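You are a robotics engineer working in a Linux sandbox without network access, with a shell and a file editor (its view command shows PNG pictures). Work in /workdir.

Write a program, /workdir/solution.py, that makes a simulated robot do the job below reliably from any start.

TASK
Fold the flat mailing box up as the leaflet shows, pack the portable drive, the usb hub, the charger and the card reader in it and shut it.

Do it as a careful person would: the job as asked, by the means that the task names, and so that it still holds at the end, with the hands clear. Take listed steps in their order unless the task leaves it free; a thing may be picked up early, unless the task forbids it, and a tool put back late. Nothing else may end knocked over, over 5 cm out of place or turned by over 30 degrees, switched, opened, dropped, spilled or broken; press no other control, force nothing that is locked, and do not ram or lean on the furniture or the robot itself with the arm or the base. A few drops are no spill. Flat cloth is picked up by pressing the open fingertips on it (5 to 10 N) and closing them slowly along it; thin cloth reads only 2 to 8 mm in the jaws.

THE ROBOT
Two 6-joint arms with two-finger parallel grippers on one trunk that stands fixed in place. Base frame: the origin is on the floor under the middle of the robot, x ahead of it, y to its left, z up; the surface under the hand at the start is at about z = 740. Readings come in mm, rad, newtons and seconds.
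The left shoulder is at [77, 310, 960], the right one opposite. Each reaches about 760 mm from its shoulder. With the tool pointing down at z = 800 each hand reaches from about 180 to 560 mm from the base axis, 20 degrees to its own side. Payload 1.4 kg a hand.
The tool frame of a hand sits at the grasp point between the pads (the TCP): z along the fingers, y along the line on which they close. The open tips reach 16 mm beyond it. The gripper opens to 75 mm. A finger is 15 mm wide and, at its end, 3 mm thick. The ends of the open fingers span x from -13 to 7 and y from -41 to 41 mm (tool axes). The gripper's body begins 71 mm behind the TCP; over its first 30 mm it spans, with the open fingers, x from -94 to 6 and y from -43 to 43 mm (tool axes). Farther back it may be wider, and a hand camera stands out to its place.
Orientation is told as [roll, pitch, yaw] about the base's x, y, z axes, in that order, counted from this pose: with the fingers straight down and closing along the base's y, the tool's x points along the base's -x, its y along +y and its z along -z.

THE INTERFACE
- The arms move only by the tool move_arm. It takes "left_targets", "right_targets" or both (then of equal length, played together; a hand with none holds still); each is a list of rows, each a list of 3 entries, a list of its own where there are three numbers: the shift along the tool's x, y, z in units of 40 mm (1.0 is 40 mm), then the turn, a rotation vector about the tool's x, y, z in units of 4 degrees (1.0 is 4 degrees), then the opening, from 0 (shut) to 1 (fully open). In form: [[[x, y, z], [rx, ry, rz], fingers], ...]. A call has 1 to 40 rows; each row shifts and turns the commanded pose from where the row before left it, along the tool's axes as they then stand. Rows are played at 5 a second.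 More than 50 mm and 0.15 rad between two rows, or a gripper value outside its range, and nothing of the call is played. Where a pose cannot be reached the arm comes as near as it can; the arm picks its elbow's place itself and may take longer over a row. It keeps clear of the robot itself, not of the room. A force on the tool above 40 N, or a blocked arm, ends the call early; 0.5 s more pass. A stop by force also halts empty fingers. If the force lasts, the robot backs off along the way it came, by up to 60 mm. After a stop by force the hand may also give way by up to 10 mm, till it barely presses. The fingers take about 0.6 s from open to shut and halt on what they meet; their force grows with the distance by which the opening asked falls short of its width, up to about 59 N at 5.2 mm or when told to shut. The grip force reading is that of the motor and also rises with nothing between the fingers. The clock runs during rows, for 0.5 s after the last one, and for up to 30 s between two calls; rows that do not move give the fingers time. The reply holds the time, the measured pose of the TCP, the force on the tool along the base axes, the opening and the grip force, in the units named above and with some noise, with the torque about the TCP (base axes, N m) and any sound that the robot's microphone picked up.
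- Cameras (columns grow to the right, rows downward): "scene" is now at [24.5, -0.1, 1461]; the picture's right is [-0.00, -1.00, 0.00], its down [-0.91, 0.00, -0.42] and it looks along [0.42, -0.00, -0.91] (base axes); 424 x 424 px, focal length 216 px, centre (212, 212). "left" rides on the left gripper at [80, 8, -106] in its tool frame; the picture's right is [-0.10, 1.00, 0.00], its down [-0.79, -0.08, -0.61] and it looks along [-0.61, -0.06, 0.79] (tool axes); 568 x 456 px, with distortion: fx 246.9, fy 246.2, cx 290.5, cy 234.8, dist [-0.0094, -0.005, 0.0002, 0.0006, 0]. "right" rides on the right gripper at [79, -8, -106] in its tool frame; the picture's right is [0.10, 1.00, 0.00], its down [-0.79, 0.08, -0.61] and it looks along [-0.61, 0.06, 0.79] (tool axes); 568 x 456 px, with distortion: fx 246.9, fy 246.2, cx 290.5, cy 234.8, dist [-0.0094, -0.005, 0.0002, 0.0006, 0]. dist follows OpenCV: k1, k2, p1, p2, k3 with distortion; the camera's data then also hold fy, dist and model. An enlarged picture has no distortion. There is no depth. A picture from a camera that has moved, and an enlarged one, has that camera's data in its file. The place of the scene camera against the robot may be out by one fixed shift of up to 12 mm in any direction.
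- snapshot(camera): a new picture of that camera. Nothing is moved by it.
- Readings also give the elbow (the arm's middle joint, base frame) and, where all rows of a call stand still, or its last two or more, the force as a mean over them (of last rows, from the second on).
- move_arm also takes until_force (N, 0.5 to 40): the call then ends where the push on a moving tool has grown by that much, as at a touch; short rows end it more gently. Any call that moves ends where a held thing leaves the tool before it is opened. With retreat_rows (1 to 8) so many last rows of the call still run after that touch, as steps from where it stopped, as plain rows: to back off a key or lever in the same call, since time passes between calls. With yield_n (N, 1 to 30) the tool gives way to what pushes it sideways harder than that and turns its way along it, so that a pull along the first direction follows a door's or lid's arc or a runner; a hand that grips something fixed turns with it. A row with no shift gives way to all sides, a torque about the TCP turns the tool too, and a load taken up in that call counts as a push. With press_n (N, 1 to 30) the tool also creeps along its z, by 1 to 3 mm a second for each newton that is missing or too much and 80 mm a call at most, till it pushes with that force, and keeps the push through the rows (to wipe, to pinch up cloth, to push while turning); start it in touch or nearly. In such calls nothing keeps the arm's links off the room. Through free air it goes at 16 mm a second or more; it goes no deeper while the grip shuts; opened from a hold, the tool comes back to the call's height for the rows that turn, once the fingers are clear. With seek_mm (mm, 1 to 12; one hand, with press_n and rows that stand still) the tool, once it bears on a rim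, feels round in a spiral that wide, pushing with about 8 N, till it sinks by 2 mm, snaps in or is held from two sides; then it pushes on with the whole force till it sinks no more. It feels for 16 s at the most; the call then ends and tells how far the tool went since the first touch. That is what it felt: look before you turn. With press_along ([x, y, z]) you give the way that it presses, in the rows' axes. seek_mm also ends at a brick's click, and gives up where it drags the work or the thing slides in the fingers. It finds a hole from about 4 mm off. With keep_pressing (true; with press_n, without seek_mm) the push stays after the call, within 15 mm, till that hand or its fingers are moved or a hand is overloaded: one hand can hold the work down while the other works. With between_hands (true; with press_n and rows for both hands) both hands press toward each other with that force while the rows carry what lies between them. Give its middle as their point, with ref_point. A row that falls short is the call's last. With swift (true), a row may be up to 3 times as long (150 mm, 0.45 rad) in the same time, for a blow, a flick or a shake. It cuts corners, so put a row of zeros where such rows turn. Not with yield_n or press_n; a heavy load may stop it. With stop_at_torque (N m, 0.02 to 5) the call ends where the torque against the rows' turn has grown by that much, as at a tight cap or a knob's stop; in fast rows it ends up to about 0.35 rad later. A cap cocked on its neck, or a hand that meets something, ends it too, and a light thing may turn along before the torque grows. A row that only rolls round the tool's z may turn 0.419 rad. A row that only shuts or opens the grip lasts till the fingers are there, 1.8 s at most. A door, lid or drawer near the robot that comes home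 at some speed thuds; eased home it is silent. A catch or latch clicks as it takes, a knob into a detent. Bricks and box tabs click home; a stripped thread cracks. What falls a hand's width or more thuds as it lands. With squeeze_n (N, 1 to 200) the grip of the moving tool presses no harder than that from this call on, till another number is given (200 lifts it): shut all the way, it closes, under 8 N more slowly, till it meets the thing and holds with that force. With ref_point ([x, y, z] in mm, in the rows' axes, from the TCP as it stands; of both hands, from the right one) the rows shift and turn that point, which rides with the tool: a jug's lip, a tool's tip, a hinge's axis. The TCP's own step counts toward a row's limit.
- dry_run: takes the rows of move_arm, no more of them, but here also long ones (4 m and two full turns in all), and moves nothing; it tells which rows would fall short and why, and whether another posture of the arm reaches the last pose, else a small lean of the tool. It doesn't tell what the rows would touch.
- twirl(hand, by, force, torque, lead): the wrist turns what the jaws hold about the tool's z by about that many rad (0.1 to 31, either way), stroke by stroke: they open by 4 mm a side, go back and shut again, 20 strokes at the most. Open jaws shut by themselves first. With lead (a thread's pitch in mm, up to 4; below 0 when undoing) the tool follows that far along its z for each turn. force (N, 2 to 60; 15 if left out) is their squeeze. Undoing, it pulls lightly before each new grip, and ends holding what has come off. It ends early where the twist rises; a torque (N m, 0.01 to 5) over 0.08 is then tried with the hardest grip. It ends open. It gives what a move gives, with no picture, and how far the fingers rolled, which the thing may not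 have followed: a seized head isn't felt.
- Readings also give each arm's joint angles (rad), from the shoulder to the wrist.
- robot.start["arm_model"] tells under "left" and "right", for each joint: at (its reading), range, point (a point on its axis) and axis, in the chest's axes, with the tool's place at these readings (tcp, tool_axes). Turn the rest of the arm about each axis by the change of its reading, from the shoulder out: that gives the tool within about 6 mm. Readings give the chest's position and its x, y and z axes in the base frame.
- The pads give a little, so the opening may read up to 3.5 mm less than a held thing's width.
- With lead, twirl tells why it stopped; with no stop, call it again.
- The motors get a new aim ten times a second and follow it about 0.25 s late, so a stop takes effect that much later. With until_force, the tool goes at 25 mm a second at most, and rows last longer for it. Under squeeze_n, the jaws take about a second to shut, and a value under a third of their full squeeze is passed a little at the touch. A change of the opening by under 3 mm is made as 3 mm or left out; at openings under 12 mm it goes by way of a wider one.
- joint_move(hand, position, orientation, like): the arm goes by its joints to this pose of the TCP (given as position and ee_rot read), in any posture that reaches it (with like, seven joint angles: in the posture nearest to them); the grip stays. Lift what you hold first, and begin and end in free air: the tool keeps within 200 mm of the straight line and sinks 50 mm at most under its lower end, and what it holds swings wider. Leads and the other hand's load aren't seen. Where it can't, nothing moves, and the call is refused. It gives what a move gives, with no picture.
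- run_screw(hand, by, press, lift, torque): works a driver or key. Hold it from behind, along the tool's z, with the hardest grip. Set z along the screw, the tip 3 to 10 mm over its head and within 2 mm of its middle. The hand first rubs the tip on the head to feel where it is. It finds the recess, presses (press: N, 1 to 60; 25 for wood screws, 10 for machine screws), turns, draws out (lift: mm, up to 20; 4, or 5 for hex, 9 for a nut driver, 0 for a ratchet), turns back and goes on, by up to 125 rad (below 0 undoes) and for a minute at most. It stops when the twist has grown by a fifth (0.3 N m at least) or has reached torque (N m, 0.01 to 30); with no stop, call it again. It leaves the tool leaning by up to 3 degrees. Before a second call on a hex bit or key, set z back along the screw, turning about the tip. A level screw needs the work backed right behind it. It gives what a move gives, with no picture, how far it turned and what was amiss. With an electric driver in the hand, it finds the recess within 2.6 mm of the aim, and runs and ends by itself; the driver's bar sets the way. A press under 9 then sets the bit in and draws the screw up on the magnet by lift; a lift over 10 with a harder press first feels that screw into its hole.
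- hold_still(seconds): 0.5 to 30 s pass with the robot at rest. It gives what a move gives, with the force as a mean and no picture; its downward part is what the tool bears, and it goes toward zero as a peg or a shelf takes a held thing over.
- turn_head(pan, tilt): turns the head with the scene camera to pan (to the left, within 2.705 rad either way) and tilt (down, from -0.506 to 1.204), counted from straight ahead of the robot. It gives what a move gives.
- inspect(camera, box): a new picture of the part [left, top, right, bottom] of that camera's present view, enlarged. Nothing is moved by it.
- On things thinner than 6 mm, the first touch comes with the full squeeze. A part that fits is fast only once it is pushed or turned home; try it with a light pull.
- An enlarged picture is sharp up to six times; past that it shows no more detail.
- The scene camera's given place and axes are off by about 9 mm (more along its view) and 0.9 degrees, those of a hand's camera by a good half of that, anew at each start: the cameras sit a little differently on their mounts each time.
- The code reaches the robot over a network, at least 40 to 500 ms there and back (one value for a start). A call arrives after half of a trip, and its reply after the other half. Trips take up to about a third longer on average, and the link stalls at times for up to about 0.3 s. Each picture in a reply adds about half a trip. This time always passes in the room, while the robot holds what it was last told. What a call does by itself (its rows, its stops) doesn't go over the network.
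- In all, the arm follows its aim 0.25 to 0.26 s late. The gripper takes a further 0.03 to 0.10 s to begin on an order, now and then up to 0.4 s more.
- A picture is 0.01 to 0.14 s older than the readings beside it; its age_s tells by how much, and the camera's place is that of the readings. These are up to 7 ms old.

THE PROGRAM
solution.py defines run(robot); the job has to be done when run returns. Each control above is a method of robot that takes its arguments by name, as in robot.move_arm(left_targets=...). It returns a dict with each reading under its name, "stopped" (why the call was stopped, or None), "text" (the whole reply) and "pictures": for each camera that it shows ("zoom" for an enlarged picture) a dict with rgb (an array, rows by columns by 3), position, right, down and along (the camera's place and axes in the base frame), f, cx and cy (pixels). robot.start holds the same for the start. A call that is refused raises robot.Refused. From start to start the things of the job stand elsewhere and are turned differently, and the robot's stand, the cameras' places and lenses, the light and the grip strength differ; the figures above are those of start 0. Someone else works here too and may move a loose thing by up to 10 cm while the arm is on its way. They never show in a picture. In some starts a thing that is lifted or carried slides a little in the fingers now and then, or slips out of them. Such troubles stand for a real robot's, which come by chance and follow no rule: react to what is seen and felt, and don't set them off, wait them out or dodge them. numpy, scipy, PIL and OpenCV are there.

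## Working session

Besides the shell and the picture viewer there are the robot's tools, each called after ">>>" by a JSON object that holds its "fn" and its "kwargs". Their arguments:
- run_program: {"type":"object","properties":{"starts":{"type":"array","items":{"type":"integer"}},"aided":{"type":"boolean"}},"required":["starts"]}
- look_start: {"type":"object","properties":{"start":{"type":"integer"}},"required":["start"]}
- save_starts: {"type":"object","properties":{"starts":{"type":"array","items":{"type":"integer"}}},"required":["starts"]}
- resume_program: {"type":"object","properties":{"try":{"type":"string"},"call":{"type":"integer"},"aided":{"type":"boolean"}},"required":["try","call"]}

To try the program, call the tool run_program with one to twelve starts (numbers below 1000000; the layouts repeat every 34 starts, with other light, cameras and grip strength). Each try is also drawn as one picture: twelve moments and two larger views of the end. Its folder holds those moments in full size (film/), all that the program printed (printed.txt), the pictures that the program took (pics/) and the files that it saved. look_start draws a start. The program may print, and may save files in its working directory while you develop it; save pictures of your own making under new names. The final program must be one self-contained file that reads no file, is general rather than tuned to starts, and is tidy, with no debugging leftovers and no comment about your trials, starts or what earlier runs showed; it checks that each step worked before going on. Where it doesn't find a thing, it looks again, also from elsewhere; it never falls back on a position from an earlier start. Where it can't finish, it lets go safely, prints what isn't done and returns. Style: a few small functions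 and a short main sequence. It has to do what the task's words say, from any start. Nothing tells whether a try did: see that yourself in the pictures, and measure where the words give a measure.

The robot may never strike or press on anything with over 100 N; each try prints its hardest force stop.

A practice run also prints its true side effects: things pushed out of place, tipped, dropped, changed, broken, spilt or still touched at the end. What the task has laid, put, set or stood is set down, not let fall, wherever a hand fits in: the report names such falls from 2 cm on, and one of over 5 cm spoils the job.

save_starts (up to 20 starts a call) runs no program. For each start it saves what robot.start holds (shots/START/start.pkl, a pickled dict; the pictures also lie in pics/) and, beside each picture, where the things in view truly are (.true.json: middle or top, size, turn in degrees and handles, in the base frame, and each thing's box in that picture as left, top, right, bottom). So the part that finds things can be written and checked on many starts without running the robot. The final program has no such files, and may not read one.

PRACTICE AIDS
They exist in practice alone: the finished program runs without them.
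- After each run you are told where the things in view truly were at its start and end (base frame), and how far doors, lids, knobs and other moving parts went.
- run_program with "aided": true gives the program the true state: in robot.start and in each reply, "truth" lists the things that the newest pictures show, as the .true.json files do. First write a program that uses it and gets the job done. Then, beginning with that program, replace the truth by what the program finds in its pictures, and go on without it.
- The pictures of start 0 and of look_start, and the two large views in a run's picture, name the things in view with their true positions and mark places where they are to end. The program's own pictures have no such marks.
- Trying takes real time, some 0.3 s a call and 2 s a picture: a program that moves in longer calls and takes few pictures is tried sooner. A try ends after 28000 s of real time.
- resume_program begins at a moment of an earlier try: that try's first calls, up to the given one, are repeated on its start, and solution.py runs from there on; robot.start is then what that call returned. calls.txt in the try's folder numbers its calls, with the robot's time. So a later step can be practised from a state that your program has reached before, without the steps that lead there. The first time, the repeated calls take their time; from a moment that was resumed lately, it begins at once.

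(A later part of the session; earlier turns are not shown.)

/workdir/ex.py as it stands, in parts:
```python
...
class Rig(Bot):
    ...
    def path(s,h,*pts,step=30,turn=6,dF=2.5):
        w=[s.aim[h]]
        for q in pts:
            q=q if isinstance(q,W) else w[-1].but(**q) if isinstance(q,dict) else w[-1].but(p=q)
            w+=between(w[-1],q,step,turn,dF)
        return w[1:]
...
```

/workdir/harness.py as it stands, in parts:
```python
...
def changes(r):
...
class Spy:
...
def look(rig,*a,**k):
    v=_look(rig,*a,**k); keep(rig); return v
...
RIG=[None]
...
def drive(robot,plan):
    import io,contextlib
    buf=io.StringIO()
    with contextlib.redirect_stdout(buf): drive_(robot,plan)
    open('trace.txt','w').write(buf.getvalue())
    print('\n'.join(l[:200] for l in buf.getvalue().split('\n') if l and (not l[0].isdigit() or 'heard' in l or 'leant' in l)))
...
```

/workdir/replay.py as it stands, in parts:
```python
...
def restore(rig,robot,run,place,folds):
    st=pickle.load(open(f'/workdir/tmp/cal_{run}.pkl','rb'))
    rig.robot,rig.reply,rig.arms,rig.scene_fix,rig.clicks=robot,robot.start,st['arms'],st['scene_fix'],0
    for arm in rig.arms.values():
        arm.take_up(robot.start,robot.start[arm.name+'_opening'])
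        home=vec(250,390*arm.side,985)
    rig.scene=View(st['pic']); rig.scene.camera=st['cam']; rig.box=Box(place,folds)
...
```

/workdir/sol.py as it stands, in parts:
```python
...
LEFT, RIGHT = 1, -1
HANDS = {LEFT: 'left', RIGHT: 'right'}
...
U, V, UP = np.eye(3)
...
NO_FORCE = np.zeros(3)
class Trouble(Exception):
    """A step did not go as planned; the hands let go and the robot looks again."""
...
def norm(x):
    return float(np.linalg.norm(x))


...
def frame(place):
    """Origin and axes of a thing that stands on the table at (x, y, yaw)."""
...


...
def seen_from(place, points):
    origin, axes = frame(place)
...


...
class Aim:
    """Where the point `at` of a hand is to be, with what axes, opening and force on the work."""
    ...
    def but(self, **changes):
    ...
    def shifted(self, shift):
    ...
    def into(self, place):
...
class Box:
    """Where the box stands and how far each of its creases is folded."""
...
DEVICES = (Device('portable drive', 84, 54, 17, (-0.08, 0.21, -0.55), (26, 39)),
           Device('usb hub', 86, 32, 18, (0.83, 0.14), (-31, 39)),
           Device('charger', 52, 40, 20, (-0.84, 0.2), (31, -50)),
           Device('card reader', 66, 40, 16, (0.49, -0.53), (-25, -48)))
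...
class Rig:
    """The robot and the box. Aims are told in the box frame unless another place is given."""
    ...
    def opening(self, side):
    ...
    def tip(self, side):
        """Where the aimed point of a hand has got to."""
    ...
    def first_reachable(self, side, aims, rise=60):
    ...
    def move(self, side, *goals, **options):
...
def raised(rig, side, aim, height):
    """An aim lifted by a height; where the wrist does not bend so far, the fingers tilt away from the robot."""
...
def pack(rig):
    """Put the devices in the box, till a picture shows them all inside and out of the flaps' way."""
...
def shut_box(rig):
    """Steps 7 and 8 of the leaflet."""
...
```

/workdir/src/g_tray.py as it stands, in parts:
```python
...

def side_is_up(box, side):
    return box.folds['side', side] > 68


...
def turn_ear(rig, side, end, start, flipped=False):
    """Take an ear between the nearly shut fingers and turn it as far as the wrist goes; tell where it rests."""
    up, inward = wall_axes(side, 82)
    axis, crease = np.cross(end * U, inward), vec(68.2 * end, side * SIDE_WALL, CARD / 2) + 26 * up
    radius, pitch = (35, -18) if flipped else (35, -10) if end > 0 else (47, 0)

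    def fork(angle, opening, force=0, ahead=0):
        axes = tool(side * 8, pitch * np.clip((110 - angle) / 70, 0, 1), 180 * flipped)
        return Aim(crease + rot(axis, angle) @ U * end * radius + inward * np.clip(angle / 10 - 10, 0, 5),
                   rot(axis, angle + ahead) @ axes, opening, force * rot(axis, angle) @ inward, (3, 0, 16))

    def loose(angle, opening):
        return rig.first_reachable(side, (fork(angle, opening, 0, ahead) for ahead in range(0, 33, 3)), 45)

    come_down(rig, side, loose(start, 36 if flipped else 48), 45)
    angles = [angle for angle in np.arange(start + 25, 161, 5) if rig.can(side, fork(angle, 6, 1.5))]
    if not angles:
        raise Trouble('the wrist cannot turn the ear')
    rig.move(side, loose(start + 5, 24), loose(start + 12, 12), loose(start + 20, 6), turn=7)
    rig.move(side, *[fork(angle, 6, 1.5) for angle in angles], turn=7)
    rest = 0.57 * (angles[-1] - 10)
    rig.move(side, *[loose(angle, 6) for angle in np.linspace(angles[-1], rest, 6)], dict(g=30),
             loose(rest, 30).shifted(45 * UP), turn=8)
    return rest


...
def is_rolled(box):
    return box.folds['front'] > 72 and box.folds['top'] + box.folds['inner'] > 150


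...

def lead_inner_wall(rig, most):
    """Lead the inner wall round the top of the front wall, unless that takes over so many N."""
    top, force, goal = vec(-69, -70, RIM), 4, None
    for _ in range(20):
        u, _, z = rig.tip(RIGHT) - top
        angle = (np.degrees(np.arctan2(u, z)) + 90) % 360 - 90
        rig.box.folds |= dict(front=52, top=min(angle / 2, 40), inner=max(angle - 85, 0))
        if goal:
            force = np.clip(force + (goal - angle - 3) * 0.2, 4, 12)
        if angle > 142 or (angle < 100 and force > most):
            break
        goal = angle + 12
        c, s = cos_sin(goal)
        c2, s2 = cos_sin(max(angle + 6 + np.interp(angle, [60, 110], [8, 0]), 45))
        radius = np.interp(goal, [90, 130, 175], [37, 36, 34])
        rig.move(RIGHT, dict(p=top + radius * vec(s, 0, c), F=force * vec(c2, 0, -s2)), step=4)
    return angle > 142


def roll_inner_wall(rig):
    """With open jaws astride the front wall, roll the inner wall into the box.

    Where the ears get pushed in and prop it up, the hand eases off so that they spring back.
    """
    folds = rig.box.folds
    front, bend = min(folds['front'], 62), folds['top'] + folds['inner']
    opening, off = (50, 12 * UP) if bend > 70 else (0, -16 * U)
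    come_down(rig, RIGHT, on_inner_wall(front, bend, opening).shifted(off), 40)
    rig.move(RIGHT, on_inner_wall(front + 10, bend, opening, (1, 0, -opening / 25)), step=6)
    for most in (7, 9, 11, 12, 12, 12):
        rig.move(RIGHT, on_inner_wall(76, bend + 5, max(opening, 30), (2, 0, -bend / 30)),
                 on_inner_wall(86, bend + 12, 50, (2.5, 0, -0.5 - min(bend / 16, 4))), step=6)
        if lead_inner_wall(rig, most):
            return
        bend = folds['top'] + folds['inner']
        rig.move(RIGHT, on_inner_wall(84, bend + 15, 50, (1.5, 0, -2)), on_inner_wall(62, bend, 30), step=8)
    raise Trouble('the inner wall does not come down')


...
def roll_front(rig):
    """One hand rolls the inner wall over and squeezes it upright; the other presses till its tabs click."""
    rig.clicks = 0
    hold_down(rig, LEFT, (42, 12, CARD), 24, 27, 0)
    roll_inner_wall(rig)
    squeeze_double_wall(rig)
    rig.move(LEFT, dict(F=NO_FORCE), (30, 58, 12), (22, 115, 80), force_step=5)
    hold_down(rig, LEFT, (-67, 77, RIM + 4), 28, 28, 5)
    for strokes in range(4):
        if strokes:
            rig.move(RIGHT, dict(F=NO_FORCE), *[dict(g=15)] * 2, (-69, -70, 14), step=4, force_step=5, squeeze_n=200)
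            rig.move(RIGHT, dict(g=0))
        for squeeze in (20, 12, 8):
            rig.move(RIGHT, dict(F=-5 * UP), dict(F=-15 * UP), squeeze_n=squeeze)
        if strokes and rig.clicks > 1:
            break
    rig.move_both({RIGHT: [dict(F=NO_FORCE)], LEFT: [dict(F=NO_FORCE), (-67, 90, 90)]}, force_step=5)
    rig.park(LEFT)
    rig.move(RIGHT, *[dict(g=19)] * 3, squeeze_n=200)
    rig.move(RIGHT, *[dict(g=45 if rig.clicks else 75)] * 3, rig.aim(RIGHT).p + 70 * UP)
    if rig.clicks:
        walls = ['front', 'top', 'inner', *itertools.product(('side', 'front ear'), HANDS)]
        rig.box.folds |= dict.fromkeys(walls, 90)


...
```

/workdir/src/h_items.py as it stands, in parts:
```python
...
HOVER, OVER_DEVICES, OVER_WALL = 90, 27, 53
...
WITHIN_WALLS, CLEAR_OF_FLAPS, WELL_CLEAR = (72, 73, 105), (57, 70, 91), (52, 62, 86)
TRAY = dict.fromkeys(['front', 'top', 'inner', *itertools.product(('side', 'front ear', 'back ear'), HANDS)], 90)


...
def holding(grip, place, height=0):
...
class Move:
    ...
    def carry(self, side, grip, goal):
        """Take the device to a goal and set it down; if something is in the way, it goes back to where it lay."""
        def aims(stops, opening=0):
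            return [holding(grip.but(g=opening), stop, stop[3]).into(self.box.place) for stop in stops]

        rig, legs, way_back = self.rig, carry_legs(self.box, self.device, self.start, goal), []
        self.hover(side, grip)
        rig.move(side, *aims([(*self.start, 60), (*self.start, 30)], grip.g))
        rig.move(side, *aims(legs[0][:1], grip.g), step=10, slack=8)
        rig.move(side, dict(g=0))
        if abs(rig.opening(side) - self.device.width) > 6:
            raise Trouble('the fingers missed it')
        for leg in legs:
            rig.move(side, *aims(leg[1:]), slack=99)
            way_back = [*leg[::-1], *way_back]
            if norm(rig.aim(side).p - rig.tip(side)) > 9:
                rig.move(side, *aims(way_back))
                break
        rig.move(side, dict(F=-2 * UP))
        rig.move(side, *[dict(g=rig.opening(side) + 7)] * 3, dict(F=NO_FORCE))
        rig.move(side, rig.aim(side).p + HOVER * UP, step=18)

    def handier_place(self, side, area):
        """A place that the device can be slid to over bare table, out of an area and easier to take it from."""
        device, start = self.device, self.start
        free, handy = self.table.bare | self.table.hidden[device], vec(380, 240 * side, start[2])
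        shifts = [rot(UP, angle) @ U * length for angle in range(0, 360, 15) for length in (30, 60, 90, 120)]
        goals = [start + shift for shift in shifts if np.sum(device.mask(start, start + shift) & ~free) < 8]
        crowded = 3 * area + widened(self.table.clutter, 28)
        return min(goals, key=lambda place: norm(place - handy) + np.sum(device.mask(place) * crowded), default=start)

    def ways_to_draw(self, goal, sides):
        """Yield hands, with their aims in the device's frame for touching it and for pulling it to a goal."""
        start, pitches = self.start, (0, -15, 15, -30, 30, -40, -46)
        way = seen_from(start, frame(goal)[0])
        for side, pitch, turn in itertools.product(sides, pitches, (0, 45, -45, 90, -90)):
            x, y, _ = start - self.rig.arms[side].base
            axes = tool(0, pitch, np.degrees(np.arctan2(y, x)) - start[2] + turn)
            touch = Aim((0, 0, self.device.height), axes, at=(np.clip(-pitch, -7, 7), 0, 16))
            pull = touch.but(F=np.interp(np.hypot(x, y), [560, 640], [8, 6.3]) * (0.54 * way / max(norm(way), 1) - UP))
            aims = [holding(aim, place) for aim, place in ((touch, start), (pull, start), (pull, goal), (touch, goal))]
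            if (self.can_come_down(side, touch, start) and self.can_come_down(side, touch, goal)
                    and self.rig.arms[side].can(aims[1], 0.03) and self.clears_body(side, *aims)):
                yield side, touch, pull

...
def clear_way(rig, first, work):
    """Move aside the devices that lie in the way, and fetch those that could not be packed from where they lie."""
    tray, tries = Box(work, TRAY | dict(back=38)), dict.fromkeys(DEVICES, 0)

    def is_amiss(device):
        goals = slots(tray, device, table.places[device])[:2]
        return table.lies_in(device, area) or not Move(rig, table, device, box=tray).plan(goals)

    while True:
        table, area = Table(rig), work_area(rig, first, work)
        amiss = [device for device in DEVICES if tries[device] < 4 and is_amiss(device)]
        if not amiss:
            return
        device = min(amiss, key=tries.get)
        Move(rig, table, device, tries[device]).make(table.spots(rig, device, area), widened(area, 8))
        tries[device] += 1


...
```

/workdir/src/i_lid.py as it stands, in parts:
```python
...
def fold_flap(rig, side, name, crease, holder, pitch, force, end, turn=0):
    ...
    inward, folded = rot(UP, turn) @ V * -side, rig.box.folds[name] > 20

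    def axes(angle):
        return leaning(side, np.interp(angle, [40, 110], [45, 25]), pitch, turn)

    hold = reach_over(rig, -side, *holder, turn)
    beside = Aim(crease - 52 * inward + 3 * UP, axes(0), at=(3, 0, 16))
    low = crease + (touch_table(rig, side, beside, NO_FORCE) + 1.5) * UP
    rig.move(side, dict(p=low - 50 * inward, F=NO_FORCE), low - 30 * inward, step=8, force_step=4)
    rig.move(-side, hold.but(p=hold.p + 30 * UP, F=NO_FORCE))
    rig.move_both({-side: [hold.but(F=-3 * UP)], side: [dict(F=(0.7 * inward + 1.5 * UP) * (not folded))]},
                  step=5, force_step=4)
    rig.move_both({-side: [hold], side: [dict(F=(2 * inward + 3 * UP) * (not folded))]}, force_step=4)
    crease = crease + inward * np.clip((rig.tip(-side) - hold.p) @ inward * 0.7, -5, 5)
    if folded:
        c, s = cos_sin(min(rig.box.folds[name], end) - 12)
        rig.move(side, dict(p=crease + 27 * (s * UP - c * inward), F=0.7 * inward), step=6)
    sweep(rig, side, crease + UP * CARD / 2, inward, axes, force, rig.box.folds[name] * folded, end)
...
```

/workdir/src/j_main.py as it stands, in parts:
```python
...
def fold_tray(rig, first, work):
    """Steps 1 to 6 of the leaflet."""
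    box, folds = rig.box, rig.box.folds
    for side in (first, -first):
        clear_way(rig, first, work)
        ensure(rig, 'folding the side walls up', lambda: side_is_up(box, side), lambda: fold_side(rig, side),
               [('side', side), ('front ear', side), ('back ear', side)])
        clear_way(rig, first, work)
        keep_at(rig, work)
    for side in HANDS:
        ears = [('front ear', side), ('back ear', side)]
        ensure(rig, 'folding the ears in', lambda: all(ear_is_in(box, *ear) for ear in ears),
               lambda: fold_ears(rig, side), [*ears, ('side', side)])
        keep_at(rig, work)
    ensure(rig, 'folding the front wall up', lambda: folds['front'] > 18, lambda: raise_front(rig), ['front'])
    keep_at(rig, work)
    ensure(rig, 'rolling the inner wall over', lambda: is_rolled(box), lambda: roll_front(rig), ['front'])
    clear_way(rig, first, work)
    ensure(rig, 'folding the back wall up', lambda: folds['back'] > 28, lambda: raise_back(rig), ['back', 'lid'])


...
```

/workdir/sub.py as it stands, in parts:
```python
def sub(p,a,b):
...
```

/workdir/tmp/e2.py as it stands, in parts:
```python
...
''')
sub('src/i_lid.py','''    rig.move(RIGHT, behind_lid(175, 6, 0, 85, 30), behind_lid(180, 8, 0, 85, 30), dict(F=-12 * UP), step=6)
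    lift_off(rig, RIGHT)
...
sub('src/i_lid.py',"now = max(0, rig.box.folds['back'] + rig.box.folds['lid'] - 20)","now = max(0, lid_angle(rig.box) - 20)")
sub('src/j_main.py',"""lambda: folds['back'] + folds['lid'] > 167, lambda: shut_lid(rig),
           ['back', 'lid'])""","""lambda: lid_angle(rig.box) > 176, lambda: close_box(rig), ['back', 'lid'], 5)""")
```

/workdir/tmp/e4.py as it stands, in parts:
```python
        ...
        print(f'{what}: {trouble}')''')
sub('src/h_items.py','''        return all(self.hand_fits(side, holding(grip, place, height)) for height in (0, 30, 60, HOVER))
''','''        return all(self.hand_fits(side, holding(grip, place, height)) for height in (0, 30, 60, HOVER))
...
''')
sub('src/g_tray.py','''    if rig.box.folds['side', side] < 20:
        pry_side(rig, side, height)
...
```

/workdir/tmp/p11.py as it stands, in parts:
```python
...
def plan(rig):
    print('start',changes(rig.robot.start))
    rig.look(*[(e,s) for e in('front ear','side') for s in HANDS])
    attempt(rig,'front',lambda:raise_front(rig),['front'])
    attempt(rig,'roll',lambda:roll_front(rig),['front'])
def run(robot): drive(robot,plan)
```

View /workdir/tmp/m.png

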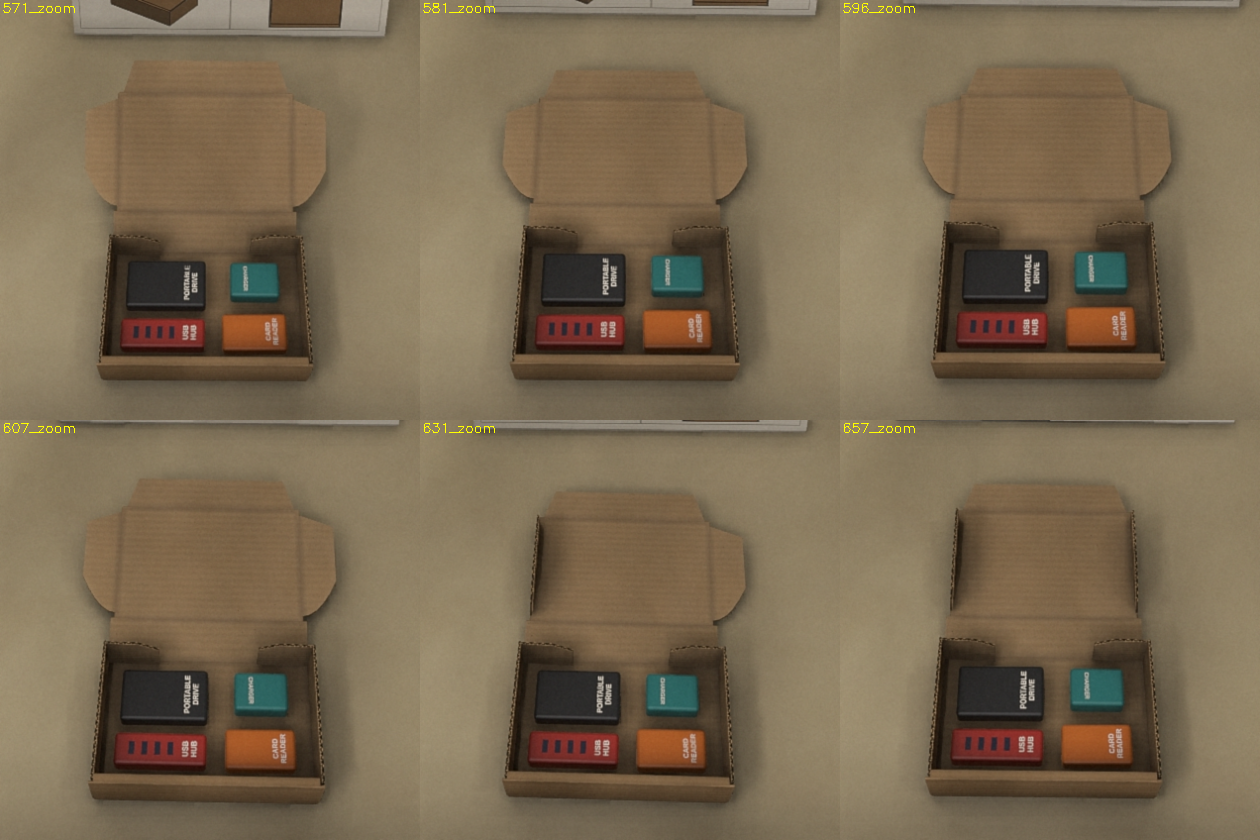

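```bash
cd /workdir && for f in runs/09[5-9]*/trace.txt runs/10[0-2]*/trace.txt; do echo -n "$(echo $f | cut -d/ -f2): "; grep -A4 "touch_table" $f | grep -A1 -E "touch_table.*\[(1[89]|3[01])[0-9] " | grep -E "fold_flap" | sed -E 's/.*fold_flap:[0-9]+ //' | cut -c1-40 | tr '\n' '|'; echo; done | grep "|"; grep -h -B1 -E "blocked|passed its limit" runs/09[0-9]*/trace.txt runs/10[0-2]*/trace.txt | grep -v TROUBLE | cut -c1-170 | grep -v "^--" | head -40
```

```text
095_start1: l[191 132 3] lag[-1 -5 0] F[-1 0 2]  |l[190 129 3] lag[0 -2 0] F[0 0 1]  |l[189 127 3] lag[1 0 0] F[0 0 1]  |
095_start2: l[187 134 3] lag[3 -7 0] F[-1 1 1]  |r[190 -133 2] lag[0 6 0] F[0 -1 1]  |r[289 3 1] lag[-8 -3 0] F[4 1 3]  |
095_start3: l[192 136 1] lag[-2 -9 0] F[0 3 4]  |r[190 -128 2] lag[0 1 0] F[1 -1 1]  |r[282 2 3] lag[-1 -2 -1] F[1 1 -2]  |r[283 2 3] lag[-2 -2 0] F[1 2 -2]  |
095_start7: l[191 133 4] lag[-1 -6 0] F[1 1 0]  |r[189 -128 1] lag[1 1 0] F[1 -1 2]  |r[282 1 0] lag[-1 -1 0] F[3 1 1]  |
096_start1: r[282 -1 3] lag[-1 1 1] F[2 2 -1] BW=8 @|r[280 -1 4] lag[1 1 -1] F[1 1 0]  |
097_start1: l[190 129 3] lag[0 -2 0] F[-1 1 3] WT=90|r[190 -127 3] lag[0 0 1] F[1 0 0] rea:32|r[281 1 3] lag[0 -1 1] F[1 1 -1]  |
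098_start9: l[192 139 3] lag[-2 -12 0] F[1 2 0]  |r[186 -127 4] lag[4 0 0] F[1 0 0] @344,-|r[280 -3 5] lag[1 3 0] F[0 1 -1]  |
100_start12: l[191 142 2] lag[-1 -15 1] F[-1 7 5]  |r[189 -126 1] lag[1 -1 0] F[1 -1 2] @343|r[279 -2 3] lag[2 2 -2] F[0 1 -1]  |
100_start14: l[188 127 4] lag[2 0 0] F[0 0 0]  |r[189 -130 3] lag[1 3 0] F[-1 0 1]  |r[281 0 3] lag[0 0 1] F[2 1 0]  |
101_start10: l[192 141 3] lag[-2 -14 0] F[-2 4 5]  |r[189 -130 1] lag[1 3 0] F[-3 -13 15]  |r[283 -1 2] lag[-2 1 0] F[1 0 0]  |
101_start13: l[190 126 4] lag[0 1 -1] F[0 0 0]  |r[189 -133 2] lag[1 6 1] F[2 -2 2]  |r[283 0 2] lag[-2 0 0] F[1 1 -1]  |
101_start15: l[189 135 3] lag[1 -8 0] F[0 3 4]  |r[193 -133 0] lag[-3 6 1] F[-1 -2 3]  |r[286 3 0] lag[-5 -3 1] F[1 2 0]  |
101_start17: l[190 130 3] lag[0 -3 0] F[0 0 0]  |r[191 -128 4] lag[-1 1 0] F[1 0 1]  |r[285 0 4] lag[-4 0 0] F[3 1 0]  |
102_start18: l[188 128 2] lag[2 -1 0] F[0 2 1]  |r[188 -128 4] lag[2 1 -2] F[1 -1 1] dri:|r[282 -1 3] lag[-1 1 0] F[1 0 0]  |
102_start19: l[189 126 4] lag[1 1 0] F[1 0 0]  |r[190 -127 3] lag[0 0 0] F[1 0 1] @348,-|r[282 -2 5] lag[-1 2 -1] F[1 1 -1]  |
102_start4: l[192 143 3] lag[-2 -16 0] F[-1 4 3]  |r[190 -128 3] lag[0 1 0] F[1 -2 2]  |r[280 0 3] lag[1 0 0] F[0 1 0]  |
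102_start6: l[192 139 2] lag[-2 -12 0] F[-2 4 6]  |r[189 -128 4] lag[1 1 0] F[1 -2 1]  |r[283 -1 4] lag[-2 1 0] F[1 1 0]  |
458 touch_table:982 l[192 150 1] lag[-2 -1 2] F[0 1 5]  
459 fold_flap:1587 l[195 135 5] lag[0 0 0] F[1 0 0] BW=11 rea:320,-64,11,y180  stopped in row 4 (left hand): the force on the tool passed its limit at 40 N (the readings 
folding the lid wings: stopped in row 4 (left hand): the force on the tool passed its limit at 40 N (the readings are from after the stop); the commanded pose is now the 
502 sweep:1572 r[191 -69 20] lag[-1 0 -1] F[0 -4 3] RLW=141 
503 fold_flap:1598 r[194 -64 9] lag[0 0 0] F[-1 -1 3] RLW=167 @356,-9,2 cha:389,-65,13,y-178 rea:334,-71,11,y-177  stopped in row 7 (right hand): the arm was blocked (han
folding the lid wings: stopped in row 7 (right hand): the arm was blocked (hand on something outside); the commanded pose is now the measured one
524 fold_flap:1589 l[178 -5 3] lag[5 5 -1] F[-3 -1 6] r[277 0 6] lag[4 0 -3] F[2 0 -4] L=3 LF=7 BW=0 
525 fold_flap:1591 l[184 0 5] lag[0 0 0] F[0 0 2] r[279 3 3] lag[0 0 0] F[-1 -1 -1] L=0 LF=5  stopped in row 5 (left hand): the arm was blocked (hand on something outside
folding the tuck flap: stopped in row 5 (left hand): the arm was blocked (hand on something outside); the commanded pose is now the measured one
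171 HOVER card reader q0.64 [ 489.  -344.    62.2] d[-1.   0.   4.5] err[ 2  2 -1]
172 hover:1420   stopped in row 19 (left hand): the arm was blocked (arm near the robot's body); the commanded pose is now the measured one
moving the usb hub: stopped in row 19 (left hand): the arm was blocked (arm near the robot's body); the commanded pose is now the measured one
155 draw:1507 l[204 223 27] lag[0 0 1] F[-2 1 0]  
156 draw:1508 l[216 222 27] lag[0 0 0] F[1 0 -1]   stopped in row 6 (left hand): the arm was blocked (hand on something outside); the commanded pose is now the measured o
moving the usb hub: stopped in row 6 (left hand): the arm was blocked (hand on something outside); the commanded pose is now the measured one
184 draw:1507 l[203 223 28] lag[1 1 0] F[1 0 0]  
185 draw:1508 l[218 223 27] lag[0 0 0] F[2 -1 -1]   stopped in row 6 (left hand): the arm was blocked (hand on something outside); the commanded pose is now the measured 
moving the usb hub: stopped in row 6 (left hand): the arm was blocked (hand on something outside); the commanded pose is now the measured one
199 draw:1507 l[202 223 29] lag[3 1 -1] F[0 1 1]  
200 draw:1508 l[214 222 27] lag[0 0 0] F[1 -1 0]   stopped in row 6 (left hand): the arm was blocked (hand on something outside); the commanded pose is now the measured o
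moving the usb hub: stopped in row 6 (left hand): the arm was blocked (hand on something outside); the commanded pose is now the measured one
214 draw:1507 l[204 223 28] lag[-1 0 0] F[0 0 0]  
215 draw:1508 l[216 221 27] lag[0 0 0] F[0 0 0]   stopped in row 6 (left hand): the arm was blocked (hand on something outside); the commanded pose is now the measured on
moving the usb hub: stopped in row 6 (left hand): the arm was blocked (hand on something outside); the commanded pose is now the measured one
250 draw:1507 l[203 221 29] lag[1 2 -1] F[-2 0 0]  
251 draw:1508 l[210 223 26] lag[0 0 0] F[1 0 0]   stopped in row 6 (left hand): the arm was blocked (hand on something outside); the commanded pose is now the measured on
moving the usb hub: stopped in row 6 (left hand): the arm was blocked (hand on something outside); the commanded pose is now the measured one
265 draw:1507 l[204 224 29] lag[-1 -1 -1] F[-1 0 2]  
266 draw:1508 l[214 223 26] lag[0 0 0] F[1 0 0]   stopped in row 6 (left hand): the arm was blocked (hand on something outside); the commanded pose is now the measured on
moving the usb hub: stopped in row 6 (left hand): the arm was blocked (hand on something outside); the commanded pose is now the measured one
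```

```bash
cd /workdir && cat > tmp/e1.py <<'EOF'
import sys; sys.path.insert(0,'/workdir')
from sub import sub
g='src/g_tray.py'
sub(g,'''def lead_inner_wall(rig, most):
    """Lead the inner wall round the top of the front wall, unless that takes over so many N."""''',
'''def lead_inner_wall(rig, most, farthest):
    """Lead the inner wall round the front wall's top, up to a force and an angle; tell whether it came down."""''')
sub(g,"        if angle > 142 or (angle < 100 and force > most):","        if angle > farthest or (angle < 100 and force > most):")
sub(g,'''    Where the ears get pushed in and prop it up, the hand eases off so that they spring back.
''','''    While its creases are stiff it pushes the ears in and could miss them, so the first strokes stop
    short and let the ears spring back.
''')
sub(g,"    for most in (7, 9, 11, 12, 12, 12):","    for limits in ((7, 73), (9, 86), (11, 142), *[(12, 142)] * 4):")
sub(g,"        if lead_inner_wall(rig, most):","        if lead_inner_wall(rig, *limits):")
sub(g,'''    def loose(angle, opening):
        return rig.first_reachable(side, (fork(angle, opening, 0, ahead) for ahead in range(0, 33, 3)), 45)
''','''    def loose(angle, opening, rise=45):
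        return rig.first_reachable(side, (fork(angle, opening, 0, ahead) for ahead in range(0, 33, 3)), rise)
''')
sub(g,'''    rig.move(side, *[loose(angle, 6) for angle in np.linspace(angles[-1], rest, 6)], dict(g=30),
             loose(rest, 30).shifted(45 * UP), turn=8)
''','''    rig.move(side, *[loose(angle, 6, 0) for angle in np.linspace(angles[-1], rest, 6)], dict(g=30),
             raised(rig, side, loose(rest, 30, 0), 45), turn=8)
''')
sub(g,'''    return box.folds['front'] > 72 and box.folds['top'] + box.folds['inner'] > 150
''','''    return min(box.folds[wall] for wall in WALLS) > 72 and box.folds['top'] + box.folds['inner'] > 150
''')
sub(g,'''def side_is_up(box, side):''','''WALLS = ['front', ('side', LEFT), ('side', RIGHT)]
TRAY = dict.fromkeys([*WALLS, 'top', 'inner', ('front ear', LEFT), ('front ear', RIGHT)], 90)


def side_is_up(box, side):''')
sub(g,'''        walls = ['front', 'top', 'inner', *itertools.product(('side', 'front ear'), HANDS)]
        rig.box.folds |= dict.fromkeys(walls, 90)
''','''        rig.box.folds |= TRAY
''')
h='src/h_items.py'
sub(h,'''TRAY = dict.fromkeys(['front', 'top', 'inner', *itertools.product(('side', 'front ear', 'back ear'), HANDS)], 90)
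''','')
sub(h,'''    tray, tries = Box(work, TRAY | dict(back=38)), dict.fromkeys(DEVICES, 0)
''','''    tray = Box(work, TRAY | {'back': 38, ('back ear', LEFT): 90, ('back ear', RIGHT): 90})
    tries = dict.fromkeys(DEVICES, 0)
''')
sub('src/j_main.py','''lambda: roll_front(rig), ['front'])
''','''lambda: roll_front(rig), WALLS)
    folds |= TRAY
''')
sub('src/i_lid.py','''    rig.move(side, dict(p=low - 50 * inward, F=NO_FORCE), low - 30 * inward, step=8, force_step=4)
''','''    rig.move(side, dict(p=low - 52 * inward + 5 * UP, F=NO_FORCE), low - 30 * inward + 5 * UP, low - 30 * inward,
             step=8, force_step=4)
''')
sub(h,'''        """Yield hands, with their aims in the device's frame for touching it and for pulling it to a goal."""
        start, pitches = self.start, (0, -15, 15, -30, 30, -40, -46)
        way = seen_from(start, frame(goal)[0])
        for side, pitch, turn in itertools.product(sides, pitches, (0, 45, -45, 90, -90)):
''','''        """Yield hands, with their aims in the device's frame for touching it and for pulling it to a goal.

        It is touched behind its middle, so that it does not tip.
        """
        start, pitches = self.start, (0, -15, 15, -30, 30, -40, -46)
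        way = seen_from(start, frame(goal)[0]) / max(norm((goal - start)[:2]), 1)
        for side, behind, pitch, turn in itertools.product(sides, (9, 4), pitches, (0, 45, -45, 90, -90)):
''')
sub(h,'''            touch = Aim((0, 0, self.device.height), axes, at=(np.clip(-pitch, -7, 7), 0, 16))
            pull = touch.but(F=np.interp(np.hypot(x, y), [560, 640], [8, 6.3]) * (0.54 * way / max(norm(way), 1) - UP))
''','''            touch = Aim(self.device.height * UP - behind * way, axes, at=(np.clip(-pitch, -7, 7), 0, 16))
            pull = touch.but(F=np.interp(np.hypot(x, y), [560, 640], [8, 6.3]) * (0.54 * way - UP))
''')
sub(h,'''        if abs(rig.opening(side) - self.device.width) > 6:
            raise Trouble('the fingers missed it')
''','''        if abs(rig.opening(side) - self.device.height) < 4 and not self.in_box:
            return self.lay_flat(side, grip)
        if abs(rig.opening(side) - self.device.width) > 6:
            raise Trouble('the fingers missed it')
''')
sub(h,'''    def handier_place(self, side, area):''','''    def lay_flat(self, side, grip):
        """Push a device that stands on its narrow side over, away from the robot, with one open finger."""
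        away = V * np.sign(seen_from(self.start, self.rig.arms[side].base)[1]) * -1
        top = grip.but(p=(grip.p[0], 0, self.device.width - 8), g=75)
        way = [grip.but(g=75), top, top.shifted(58 * away), top.shifted(50 * away + HOVER * UP)]
        self.rig.move(side, *[holding(aim, self.start).into(self.box.place) for aim in way], step=8)

    def handier_place(self, side, area):''')
sub(h,"away = V * np.sign(seen_from(self.start, self.rig.arms[side].base)[1]) * -1","away = -V * np.sign(seen_from(self.start, self.rig.arms[side].base)[1])")
EOF
python3 tmp/e1.py && ./build.sh && cat reach.py | head -50
```

```text
1860 sol.py
"""offline: which steps cannot be reached, over the calibrations met so far"""
import sys,pickle,glob,inspect,traceback; sys.path.insert(0,'/workdir')
import numpy as np, sol, fake2
from sol import *
np.set_printoptions(precision=0,suppress=True,linewidth=200)
CAL={}
for f in sorted(glob.glob('runs/*/rigs.pkl')):
    if int(f.split('/')[1][:3])<85: continue
    try: S=pickle.load(open(f,'rb'))
    except Exception: continue
    if S: CAL[f.split('/')[1].split('_')[1]]=S[sorted(S)[-1]]['arms']
class R:
    class Refused(Exception): pass
    start=pickle.load(open('shots/0/start.pkl','rb'))
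    def dry_run(s,**k): return dict(text='')
def play(rig,poses,**o):
    for side,own in poses.items(): rig.arms[side].told=own[-1]
    if o.get('squeeze_n')==12: rig.clicks=2
Rig.play=play; Rig.tip=lambda rig,side: rig.aim(side).p; Rig.opening=lambda rig,side:3
def make(cal,place,folds={}):
    rig=Rig(R()); rig.box=Box(place,folds)
    for s in HANDS: rig.arms[s].errors=CAL[cal][s].errors
    rig.park(); return rig
SIDES={('side',1):82,('side',-1):82}; EARS={(e,s):85 for e in('front ear','back ear') for s in HANDS}
OUT={(e,s):-27 for e in('front ear','back ear') for s in HANDS}
TRAYS={'sideL':(lambda r:fold_side(r,1),{}),'sideR':(lambda r:fold_side(r,-1),{}),'earsL':(lambda r:fold_ears(r,1),SIDES|OUT),'earsR':(lambda r:fold_ears(r,-1),SIDES|OUT),
 'front':(raise_front,SIDES|EARS),'roll':(roll_front,SIDES|EARS|dict(front=45)),'back':(raise_back,TRAY),'toRoomy':(lambda r:slide_box(r,ROOMY),TRAY)}
LIDS={'lay':(lay_lid_back,TRAY|dict(back=38)),'wingL':(lambda r:fold_wing(r,1),TRAY),'wingR':(lambda r:fold_wing(r,-1),TRAY),'turn':(lambda r:slide_box(r,TURNING,TURNED),TRAY)}
ENDS={'tuck':(fold_tuck,TRAY),'shut':(shut_lid,TRAY|dict(back=5))}
def test(steps,places,rng,only=None,size=(6,6,2.5)):
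    for w in places:
        bad={}
        for cal in CAL:
            for n,(act,folds) in steps.items():
                if only and n not in only: continue
                try: act(make(cal,vec(*w)+rng.uniform(-1,1,3)*size,folds))
                except Trouble as e: bad.setdefault((n,[f'{f.name}:{f.lineno}' for f in traceback.extract_tb(e.__traceback__)][1:4][-2]),[]).append(cal[5:])
        print(vec(*w),{k:','.join(v) for k,v in bad.items()},flush=True)
if __name__=='__main__':
    print(list(CAL)); rng=np.random.default_rng(0); only=sys.argv[1:]
    test(TRAYS,[(351,-100,0),(351,25,0),(371,-75,0),(391,-50,0),(391,25,0)],rng,only)
    test(LIDS,[ROOMY],rng,only); test(ENDS,[TURNED],rng,only)
```

```bash
cd /workdir && sed -i "s/lambda:roll_front(rig),\['front'\])/lambda:roll_front(rig),WALLS)/" tmp/p11.py && cp tmp/p11.py solution.py && cat > tmp/p14.py <<'EOF'
import sys; sys.path.insert(0,'/workdir')
import harness
from harness import *
import replay
def begin(robot):
    rig=RIG[0]=Rig.__new__(Rig)
    replay.restore(rig,Spy(robot),'103_start14',(383,-50,0),TRAY|{'back':38,('back ear',1):90,('back ear',-1):90})
    return rig
harness.begin=begin
def plan(rig):
    print('start',changes(rig.robot.start))
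    rig.look('back','lid')
    pack(rig)
    shut_box(rig)
def run(robot): drive(robot,plan)
EOF
(python3 reach.py > tmp/reach.txt 2>&1 &)
```

```text
(no output)
```

>>> {"fn": "resume_program", "kwargs": {"try": "103_start11", "call": 301, "aided": true}}

```text
start 11: the program ran to its end; ended at 572 s after 87 calls; force stops 0; side effects: none; picture: runs/105_start11/film.png
truly, at the start (base frame, mm): flat mailing box middle [454.0, 2.0, 741.0], turned -116.0 degrees; portable drive middle [349.0, 231.0, 748.0], turned 13.0 degrees; flat mailing box inside top [455.0, 1.0, 743.0], turned -116.0 degrees; usb hub middle [572.0, 215.0, 749.0], turned 73.0 degrees; charger middle [327.0, -245.0, 750.0], turned -93.0 degrees; card reader middle [476.0, -279.0, 748.0], turned -88.0 degrees; flat mailing box left front ear middle [422.0, 156.0, 741.0], turned to 0.0 degrees (shut 90.0, open 0.0); flat mailing box inner wall middle [323.0, 66.0, 741.0], turned to 0.0 degrees (shut 90.0, open 0.0); flat mailing box wall top middle [346.0, 55.0, 741.0], turned to 0.0 degrees (shut 90.0, open 0.0); flat mailing box front wall middle [369.0, 43.0, 741.0], turned to 0.0 degrees (shut 90.0, open 0.0); flat mailing box left side middle [509.0, 113.0, 741.0], turned to 0.0 degrees (shut 90.0, open 0.0); purple cloth middle [496.0, 346.0, 760.0], its own corners [[442.0, 272.0, 742.0], [510.0, 319.0, 741.0], [621.0, 341.0, 741.0], [391.0, 427.0, 741.0]], 31% lying open; flat mailing box right front ear middle [312.0, -67.0, 741.0], turned to -0.0 degrees (shut 90.0, open 0.0); flat mailing box left back ear middle [593.0, 72.0, 742.0], turned to 0.0 degrees (shut 90.0, open 0.0); air bulb middle [295.0, 435.0, 784.0], turned -90.0 degrees; flat mailing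 box back wall middle [539.0, -40.0, 742.0], turned to 0.0 degrees (shut 90.0, open 0.0)
truly, at the end (base frame, mm): flat mailing box middle [395.0, 3.0, 742.0], turned -90.0 degrees; portable drive middle [349.0, 231.0, 748.0], turned 13.0 degrees; flat mailing box inside top [397.0, 3.0, 743.0], turned -90.0 degrees; usb hub middle [572.0, 215.0, 749.0], turned 73.0 degrees; charger middle [327.0, -245.0, 750.0], turned -93.0 degrees; card reader middle [476.0, -279.0, 748.0], turned -88.0 degrees; air bulb middle [295.0, 435.0, 784.0], turned -90.0 degrees; key brush middle [295.0, 495.0, 781.0], turned -90.0 degrees; lens pen middle [295.0, 555.0, 773.0], turned -90.0 degrees; purple cloth middle [496.0, 346.0, 760.0], its own corners [[442.0, 272.0, 742.0], [510.0, 319.0, 741.0], [621.0, 341.0, 741.0], [391.0, 427.0, 741.0]], 31% lying open; flat mailing box left side middle [396.0, 105.0, 764.0], turned to 89.0 degrees (shut 90.0, open 0.0); flat mailing box left front ear middle [327.0, 77.0, 765.0], turned to 89.6 degrees (shut 90.0, open 0.0); flat mailing box right side middle [395.0, -99.0, 764.0], turned to 89.0 degrees (shut 90.0, open 0.0); kit tray middle [476.0, 590.0, 753.0], turned -90.0 degrees; supply tester middle [220.0, -710.0, 751.0], turned -176.0 degrees; flat mailing box left back ear middle [463.0, 79.0, 764.0], turned to 91.0 degrees (shut 90.0, open 0.0)
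truly, parts that move: flat mailing box left front ear turns from 90 (shut) to 0 (open) degrees: 0 at the start, 0 to 141.7 on the way, 89.6 at the end; flat mailing box inner wall turns from 90 (shut) to 0 (open) degrees: 0 at the start, 0 to 111.2 on the way, 93.9 at the end; flat mailing box wall top turns from 90 (shut) to 0 (open) degrees: 0 at the start, 0 to 97 on the way, 85.1 at the end; flat mailing box front wall turns from 90 (shut) to 0 (open) degrees: 0 at the start, 0 to 104.3 on the way, 89.4 at the end; flat mailing box left side turns from 90 (shut) to 0 (open) degrees: 0 at the start, 0 to 91.8 on the way, 89 at the end; flat mailing box right front ear turns from 90 (shut) to 0 (open) degrees: -0 at the start, -0 to 145.4 on the way, 89.6 at the end; flat mailing box left back ear turns from 90 (shut) to 0 (open) degrees: 0 at the start, 0 to 91.1 on the way, 91 at the end; flat mailing box back wall turns from 90 (shut) to 0 (open) degrees: 0 at the start, -1.3 to 0.4 on the way, -0.2 at the end
start RFE=82 RS=75 LS=81 LFE=82 @395,-8,0 dri:349,231,8,y13 hub:572,215,9,y73 cha:327,-245,10,y-93 rea:476,-279,8,y-88
75 roll_front:1276 r[-69 -75 1] lag[0 5 6] F[1 2 8] o9.0 IW=98 WT=82 @392,2,0 tilt1  heard: click, click
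end t=572 calls=87 real=168 cpu=4
```

```bash
cd /workdir; python3 tmp/rolls2.py 105_start11; grep LOOK runs/105*/trace.txt; cat tmp/reach.txt; cp tmp/p14.py solution.py
```

```text
105_start11
    a29E107T12 a46E144T15 a61E145T30 a72E143T41 a78E143T48
    a61E119T42 a70E128T48 a73E131T48 a74E131T50 a77E134T50 a78E134T52
    a61E114T46 a69E120T51 a72E121T53 a74E121T53 a75E124T55 a78E124T55 a78E124T57
    a62E106T52 a72E109T59 a76E109T62 a79E109T64 a82E111T64 a85E111T66 a96E111T79 a103E108T84 a103E108T84 a105E108T84 a107E108T84 a109E108T84 a112E106T84 a112E106T82 a113E106T82 a114E105T82 a115E105T79 a118E103T79 a155E90T97
2 t445 LOOK q0.83 [387.   -4.2  -0.3] true-[ 8.  -3.8  0.3] LFE=84(82) RFE=85(82) LS=81(81) RS=76(75) 0.7s
12 t467 LOOK q0.88 [388.    0.2  -0.6] true-[ 7.  -4.2  0.6] FW=42(nan) 0.2s
87 t572 LOOK q0.85 [390.    6.2  -0.8] true-[ 5.  -3.2  0.8] FW=84(nan) LS=88(89) RS=90(89) 0.4s
['start3', 'start2', 'start5', 'start7', 'start1', 'start10', 'start12', 'start14', 'start9', 'start13', 'start15', 'start17', 'start18', 'start19', 'start4', 'start6', 'start11']
[ 351. -100.    0.] {}
[351.  25.   0.] {}
[371. -75.   0.] {}
[391. -50.   0.] {}
[391.  25.   0.] {}
[345. -10.   0.] {}
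[380.  60. -90.] {}
```

>>> {"fn": "resume_program", "kwargs": {"try": "103_start14", "call": 435, "aided": true}}

```text
start 14: the program ran to its end; ended at 982 s after 183 calls; force stops 0; side effects: none; picture: runs/106_start14/film.png
truly, at the start (base frame, mm): flat mailing box middle [426.0, -61.0, 741.0], turned -104.0 degrees; portable drive middle [348.0, 201.0, 748.0], turned -127.0 degrees; flat mailing box inside top [428.0, -61.0, 743.0], turned -104.0 degrees; usb hub middle [674.0, 106.0, 749.0], turned -175.0 degrees; charger middle [433.0, -282.0, 750.0], turned -6.0 degrees; card reader middle [714.0, -245.0, 748.0], turned 114.0 degrees; flat mailing box right front ear middle [302.0, -158.0, 741.0], turned to -0.0 degrees (shut 90.0, open 0.0); flat mailing box right side middle [396.0, -182.0, 741.0], turned to 0.0 degrees (shut 90.0, open 0.0); flat mailing box left front ear middle [362.0, 83.0, 741.0], turned to -0.0 degrees (shut 90.0, open 0.0); flat mailing box right back ear middle [487.0, -204.0, 741.0], turned to 0.0 degrees (shut 90.0, open 0.0); flat mailing box front wall middle [335.0, -38.0, 741.0], turned to -0.0 degrees (shut 90.0, open 0.0); flat mailing box wall top middle [310.0, -32.0, 741.0], turned to -0.0 degrees (shut 90.0, open 0.0); flat mailing box inner wall middle [285.0, -26.0, 741.0], turned to -0.0 degrees (shut 90.0, open 0.0); flat mailing box left side middle [456.0, 59.0, 741.0], turned to 0.0 degrees (shut 90.0, open 0.0); flat mailing box back wall middle [518.0, -84.0, 741.0], turned to -0.0 degrees (shut 90.0, open 0.0); flat mailing box right lid wing middle [579.0, -217.0, 741.0], turned to 0.0 degrees (shut 90.0, open 0.0)
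truly, at the end (base frame, mm): flat mailing box middle [384.0, -53.0, 741.0], turned -91.0 degrees; portable drive middle [408.0, -15.0, 751.0], turned 179.0 degrees; flat mailing box inside top [385.0, -53.0, 743.0], turned -91.0 degrees; usb hub middle [404.0, 223.0, 756.0], turned 41.0 degrees; charger middle [412.0, -105.0, 753.0], turned -1.0 degrees; card reader middle [356.0, -102.0, 751.0], turned 179.0 degrees; key brush middle [345.0, 445.0, 781.0], turned -90.0 degrees; air bulb middle [345.0, 385.0, 784.0], turned -90.0 degrees; lens pen middle [345.0, 505.0, 773.0], turned -90.0 degrees; flat mailing box right side middle [381.0, -155.0, 764.0], turned to 89.5 degrees (shut 90.0, open 0.0); purple cloth middle [551.0, 307.0, 760.0], its own corners [[489.0, 274.0, 755.0], [560.0, 268.0, 741.0], [673.0, 294.0, 741.0], [439.0, 376.0, 741.0]], 32% lying open; flat mailing box right back ear middle [449.0, -131.0, 764.0], turned to 92.8 degrees (shut 90.0, open 0.0); flat mailing box wall top middle [315.0, -52.0, 786.0], turned to 91.6 degrees (shut 90.0, open 0.0); flat mailing box front wall middle [312.0, -51.0, 764.0], turned to 89.4 degrees (shut 90.0, open 0.0); flat mailing box inner wall middle [319.0, -52.0, 764.0], turned to 87.5 degrees (shut 90.0, open 0.0); flat mailing box right lid wing middle [549.0, -171.0, 804.0], turned to 1.8 degrees (shut 90.0, open 0.0)
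truly, parts that move: flat mailing box right front ear turns from 90 (shut) to 0 (open) degrees: -0 at the start, -44 to 153.8 on the way, 89.6 at the end; flat mailing box right side turns from 90 (shut) to 0 (open) degrees: 0 at the start, 0 to 152 on the way, 89.5 at the end; flat mailing box left front ear turns from 90 (shut) to 0 (open) degrees: -0 at the start, -42.5 to 159.7 on the way, 89.6 at the end; flat mailing box right back ear turns from 90 (shut) to 0 (open) degrees: 0 at the start, -43.9 to 172 on the way, 92.8 at the end; flat mailing box front wall turns from 90 (shut) to 0 (open) degrees: -0 at the start, -0 to 100.5 on the way, 89.4 at the end; flat mailing box wall top turns from 90 (shut) to 0 (open) degrees: -0 at the start, -0 to 93.1 on the way, 91.6 at the end; flat mailing box inner wall turns from 90 (shut) to 0 (open) degrees: -0 at the start, -0 to 111.3 on the way, 87.5 at the end; flat mailing box left side turns from 90 (shut) to 0 (open) degrees: 0 at the start, 0 to 151.5 on the way, 91.7 at the end
start RS=90 RFE=90 RBE=93 WT=92 FW=89 IW=88 @386,-52,0 dri:410,-14,11,y179 hub:538,147,16,y14,t90 cha:433,-282,10,y-6 rea:622,-293,8,y114
moving the usb hub: it is not where it was
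   TROUBLE in play: a pose was out of reach
moving the usb hub: it is not where it was
   TROUBLE in play: a pose was out of reach
moving the usb hub: the left hand cannot reach
   TROUBLE in play: a pose was out of reach
moving the usb hub: the left hand is not where it should be
ENDED GiveUp('packing the usb hub') [('plan', 13), ('pack', 1620)]
end t=979 calls=183 real=329 cpu=29
```

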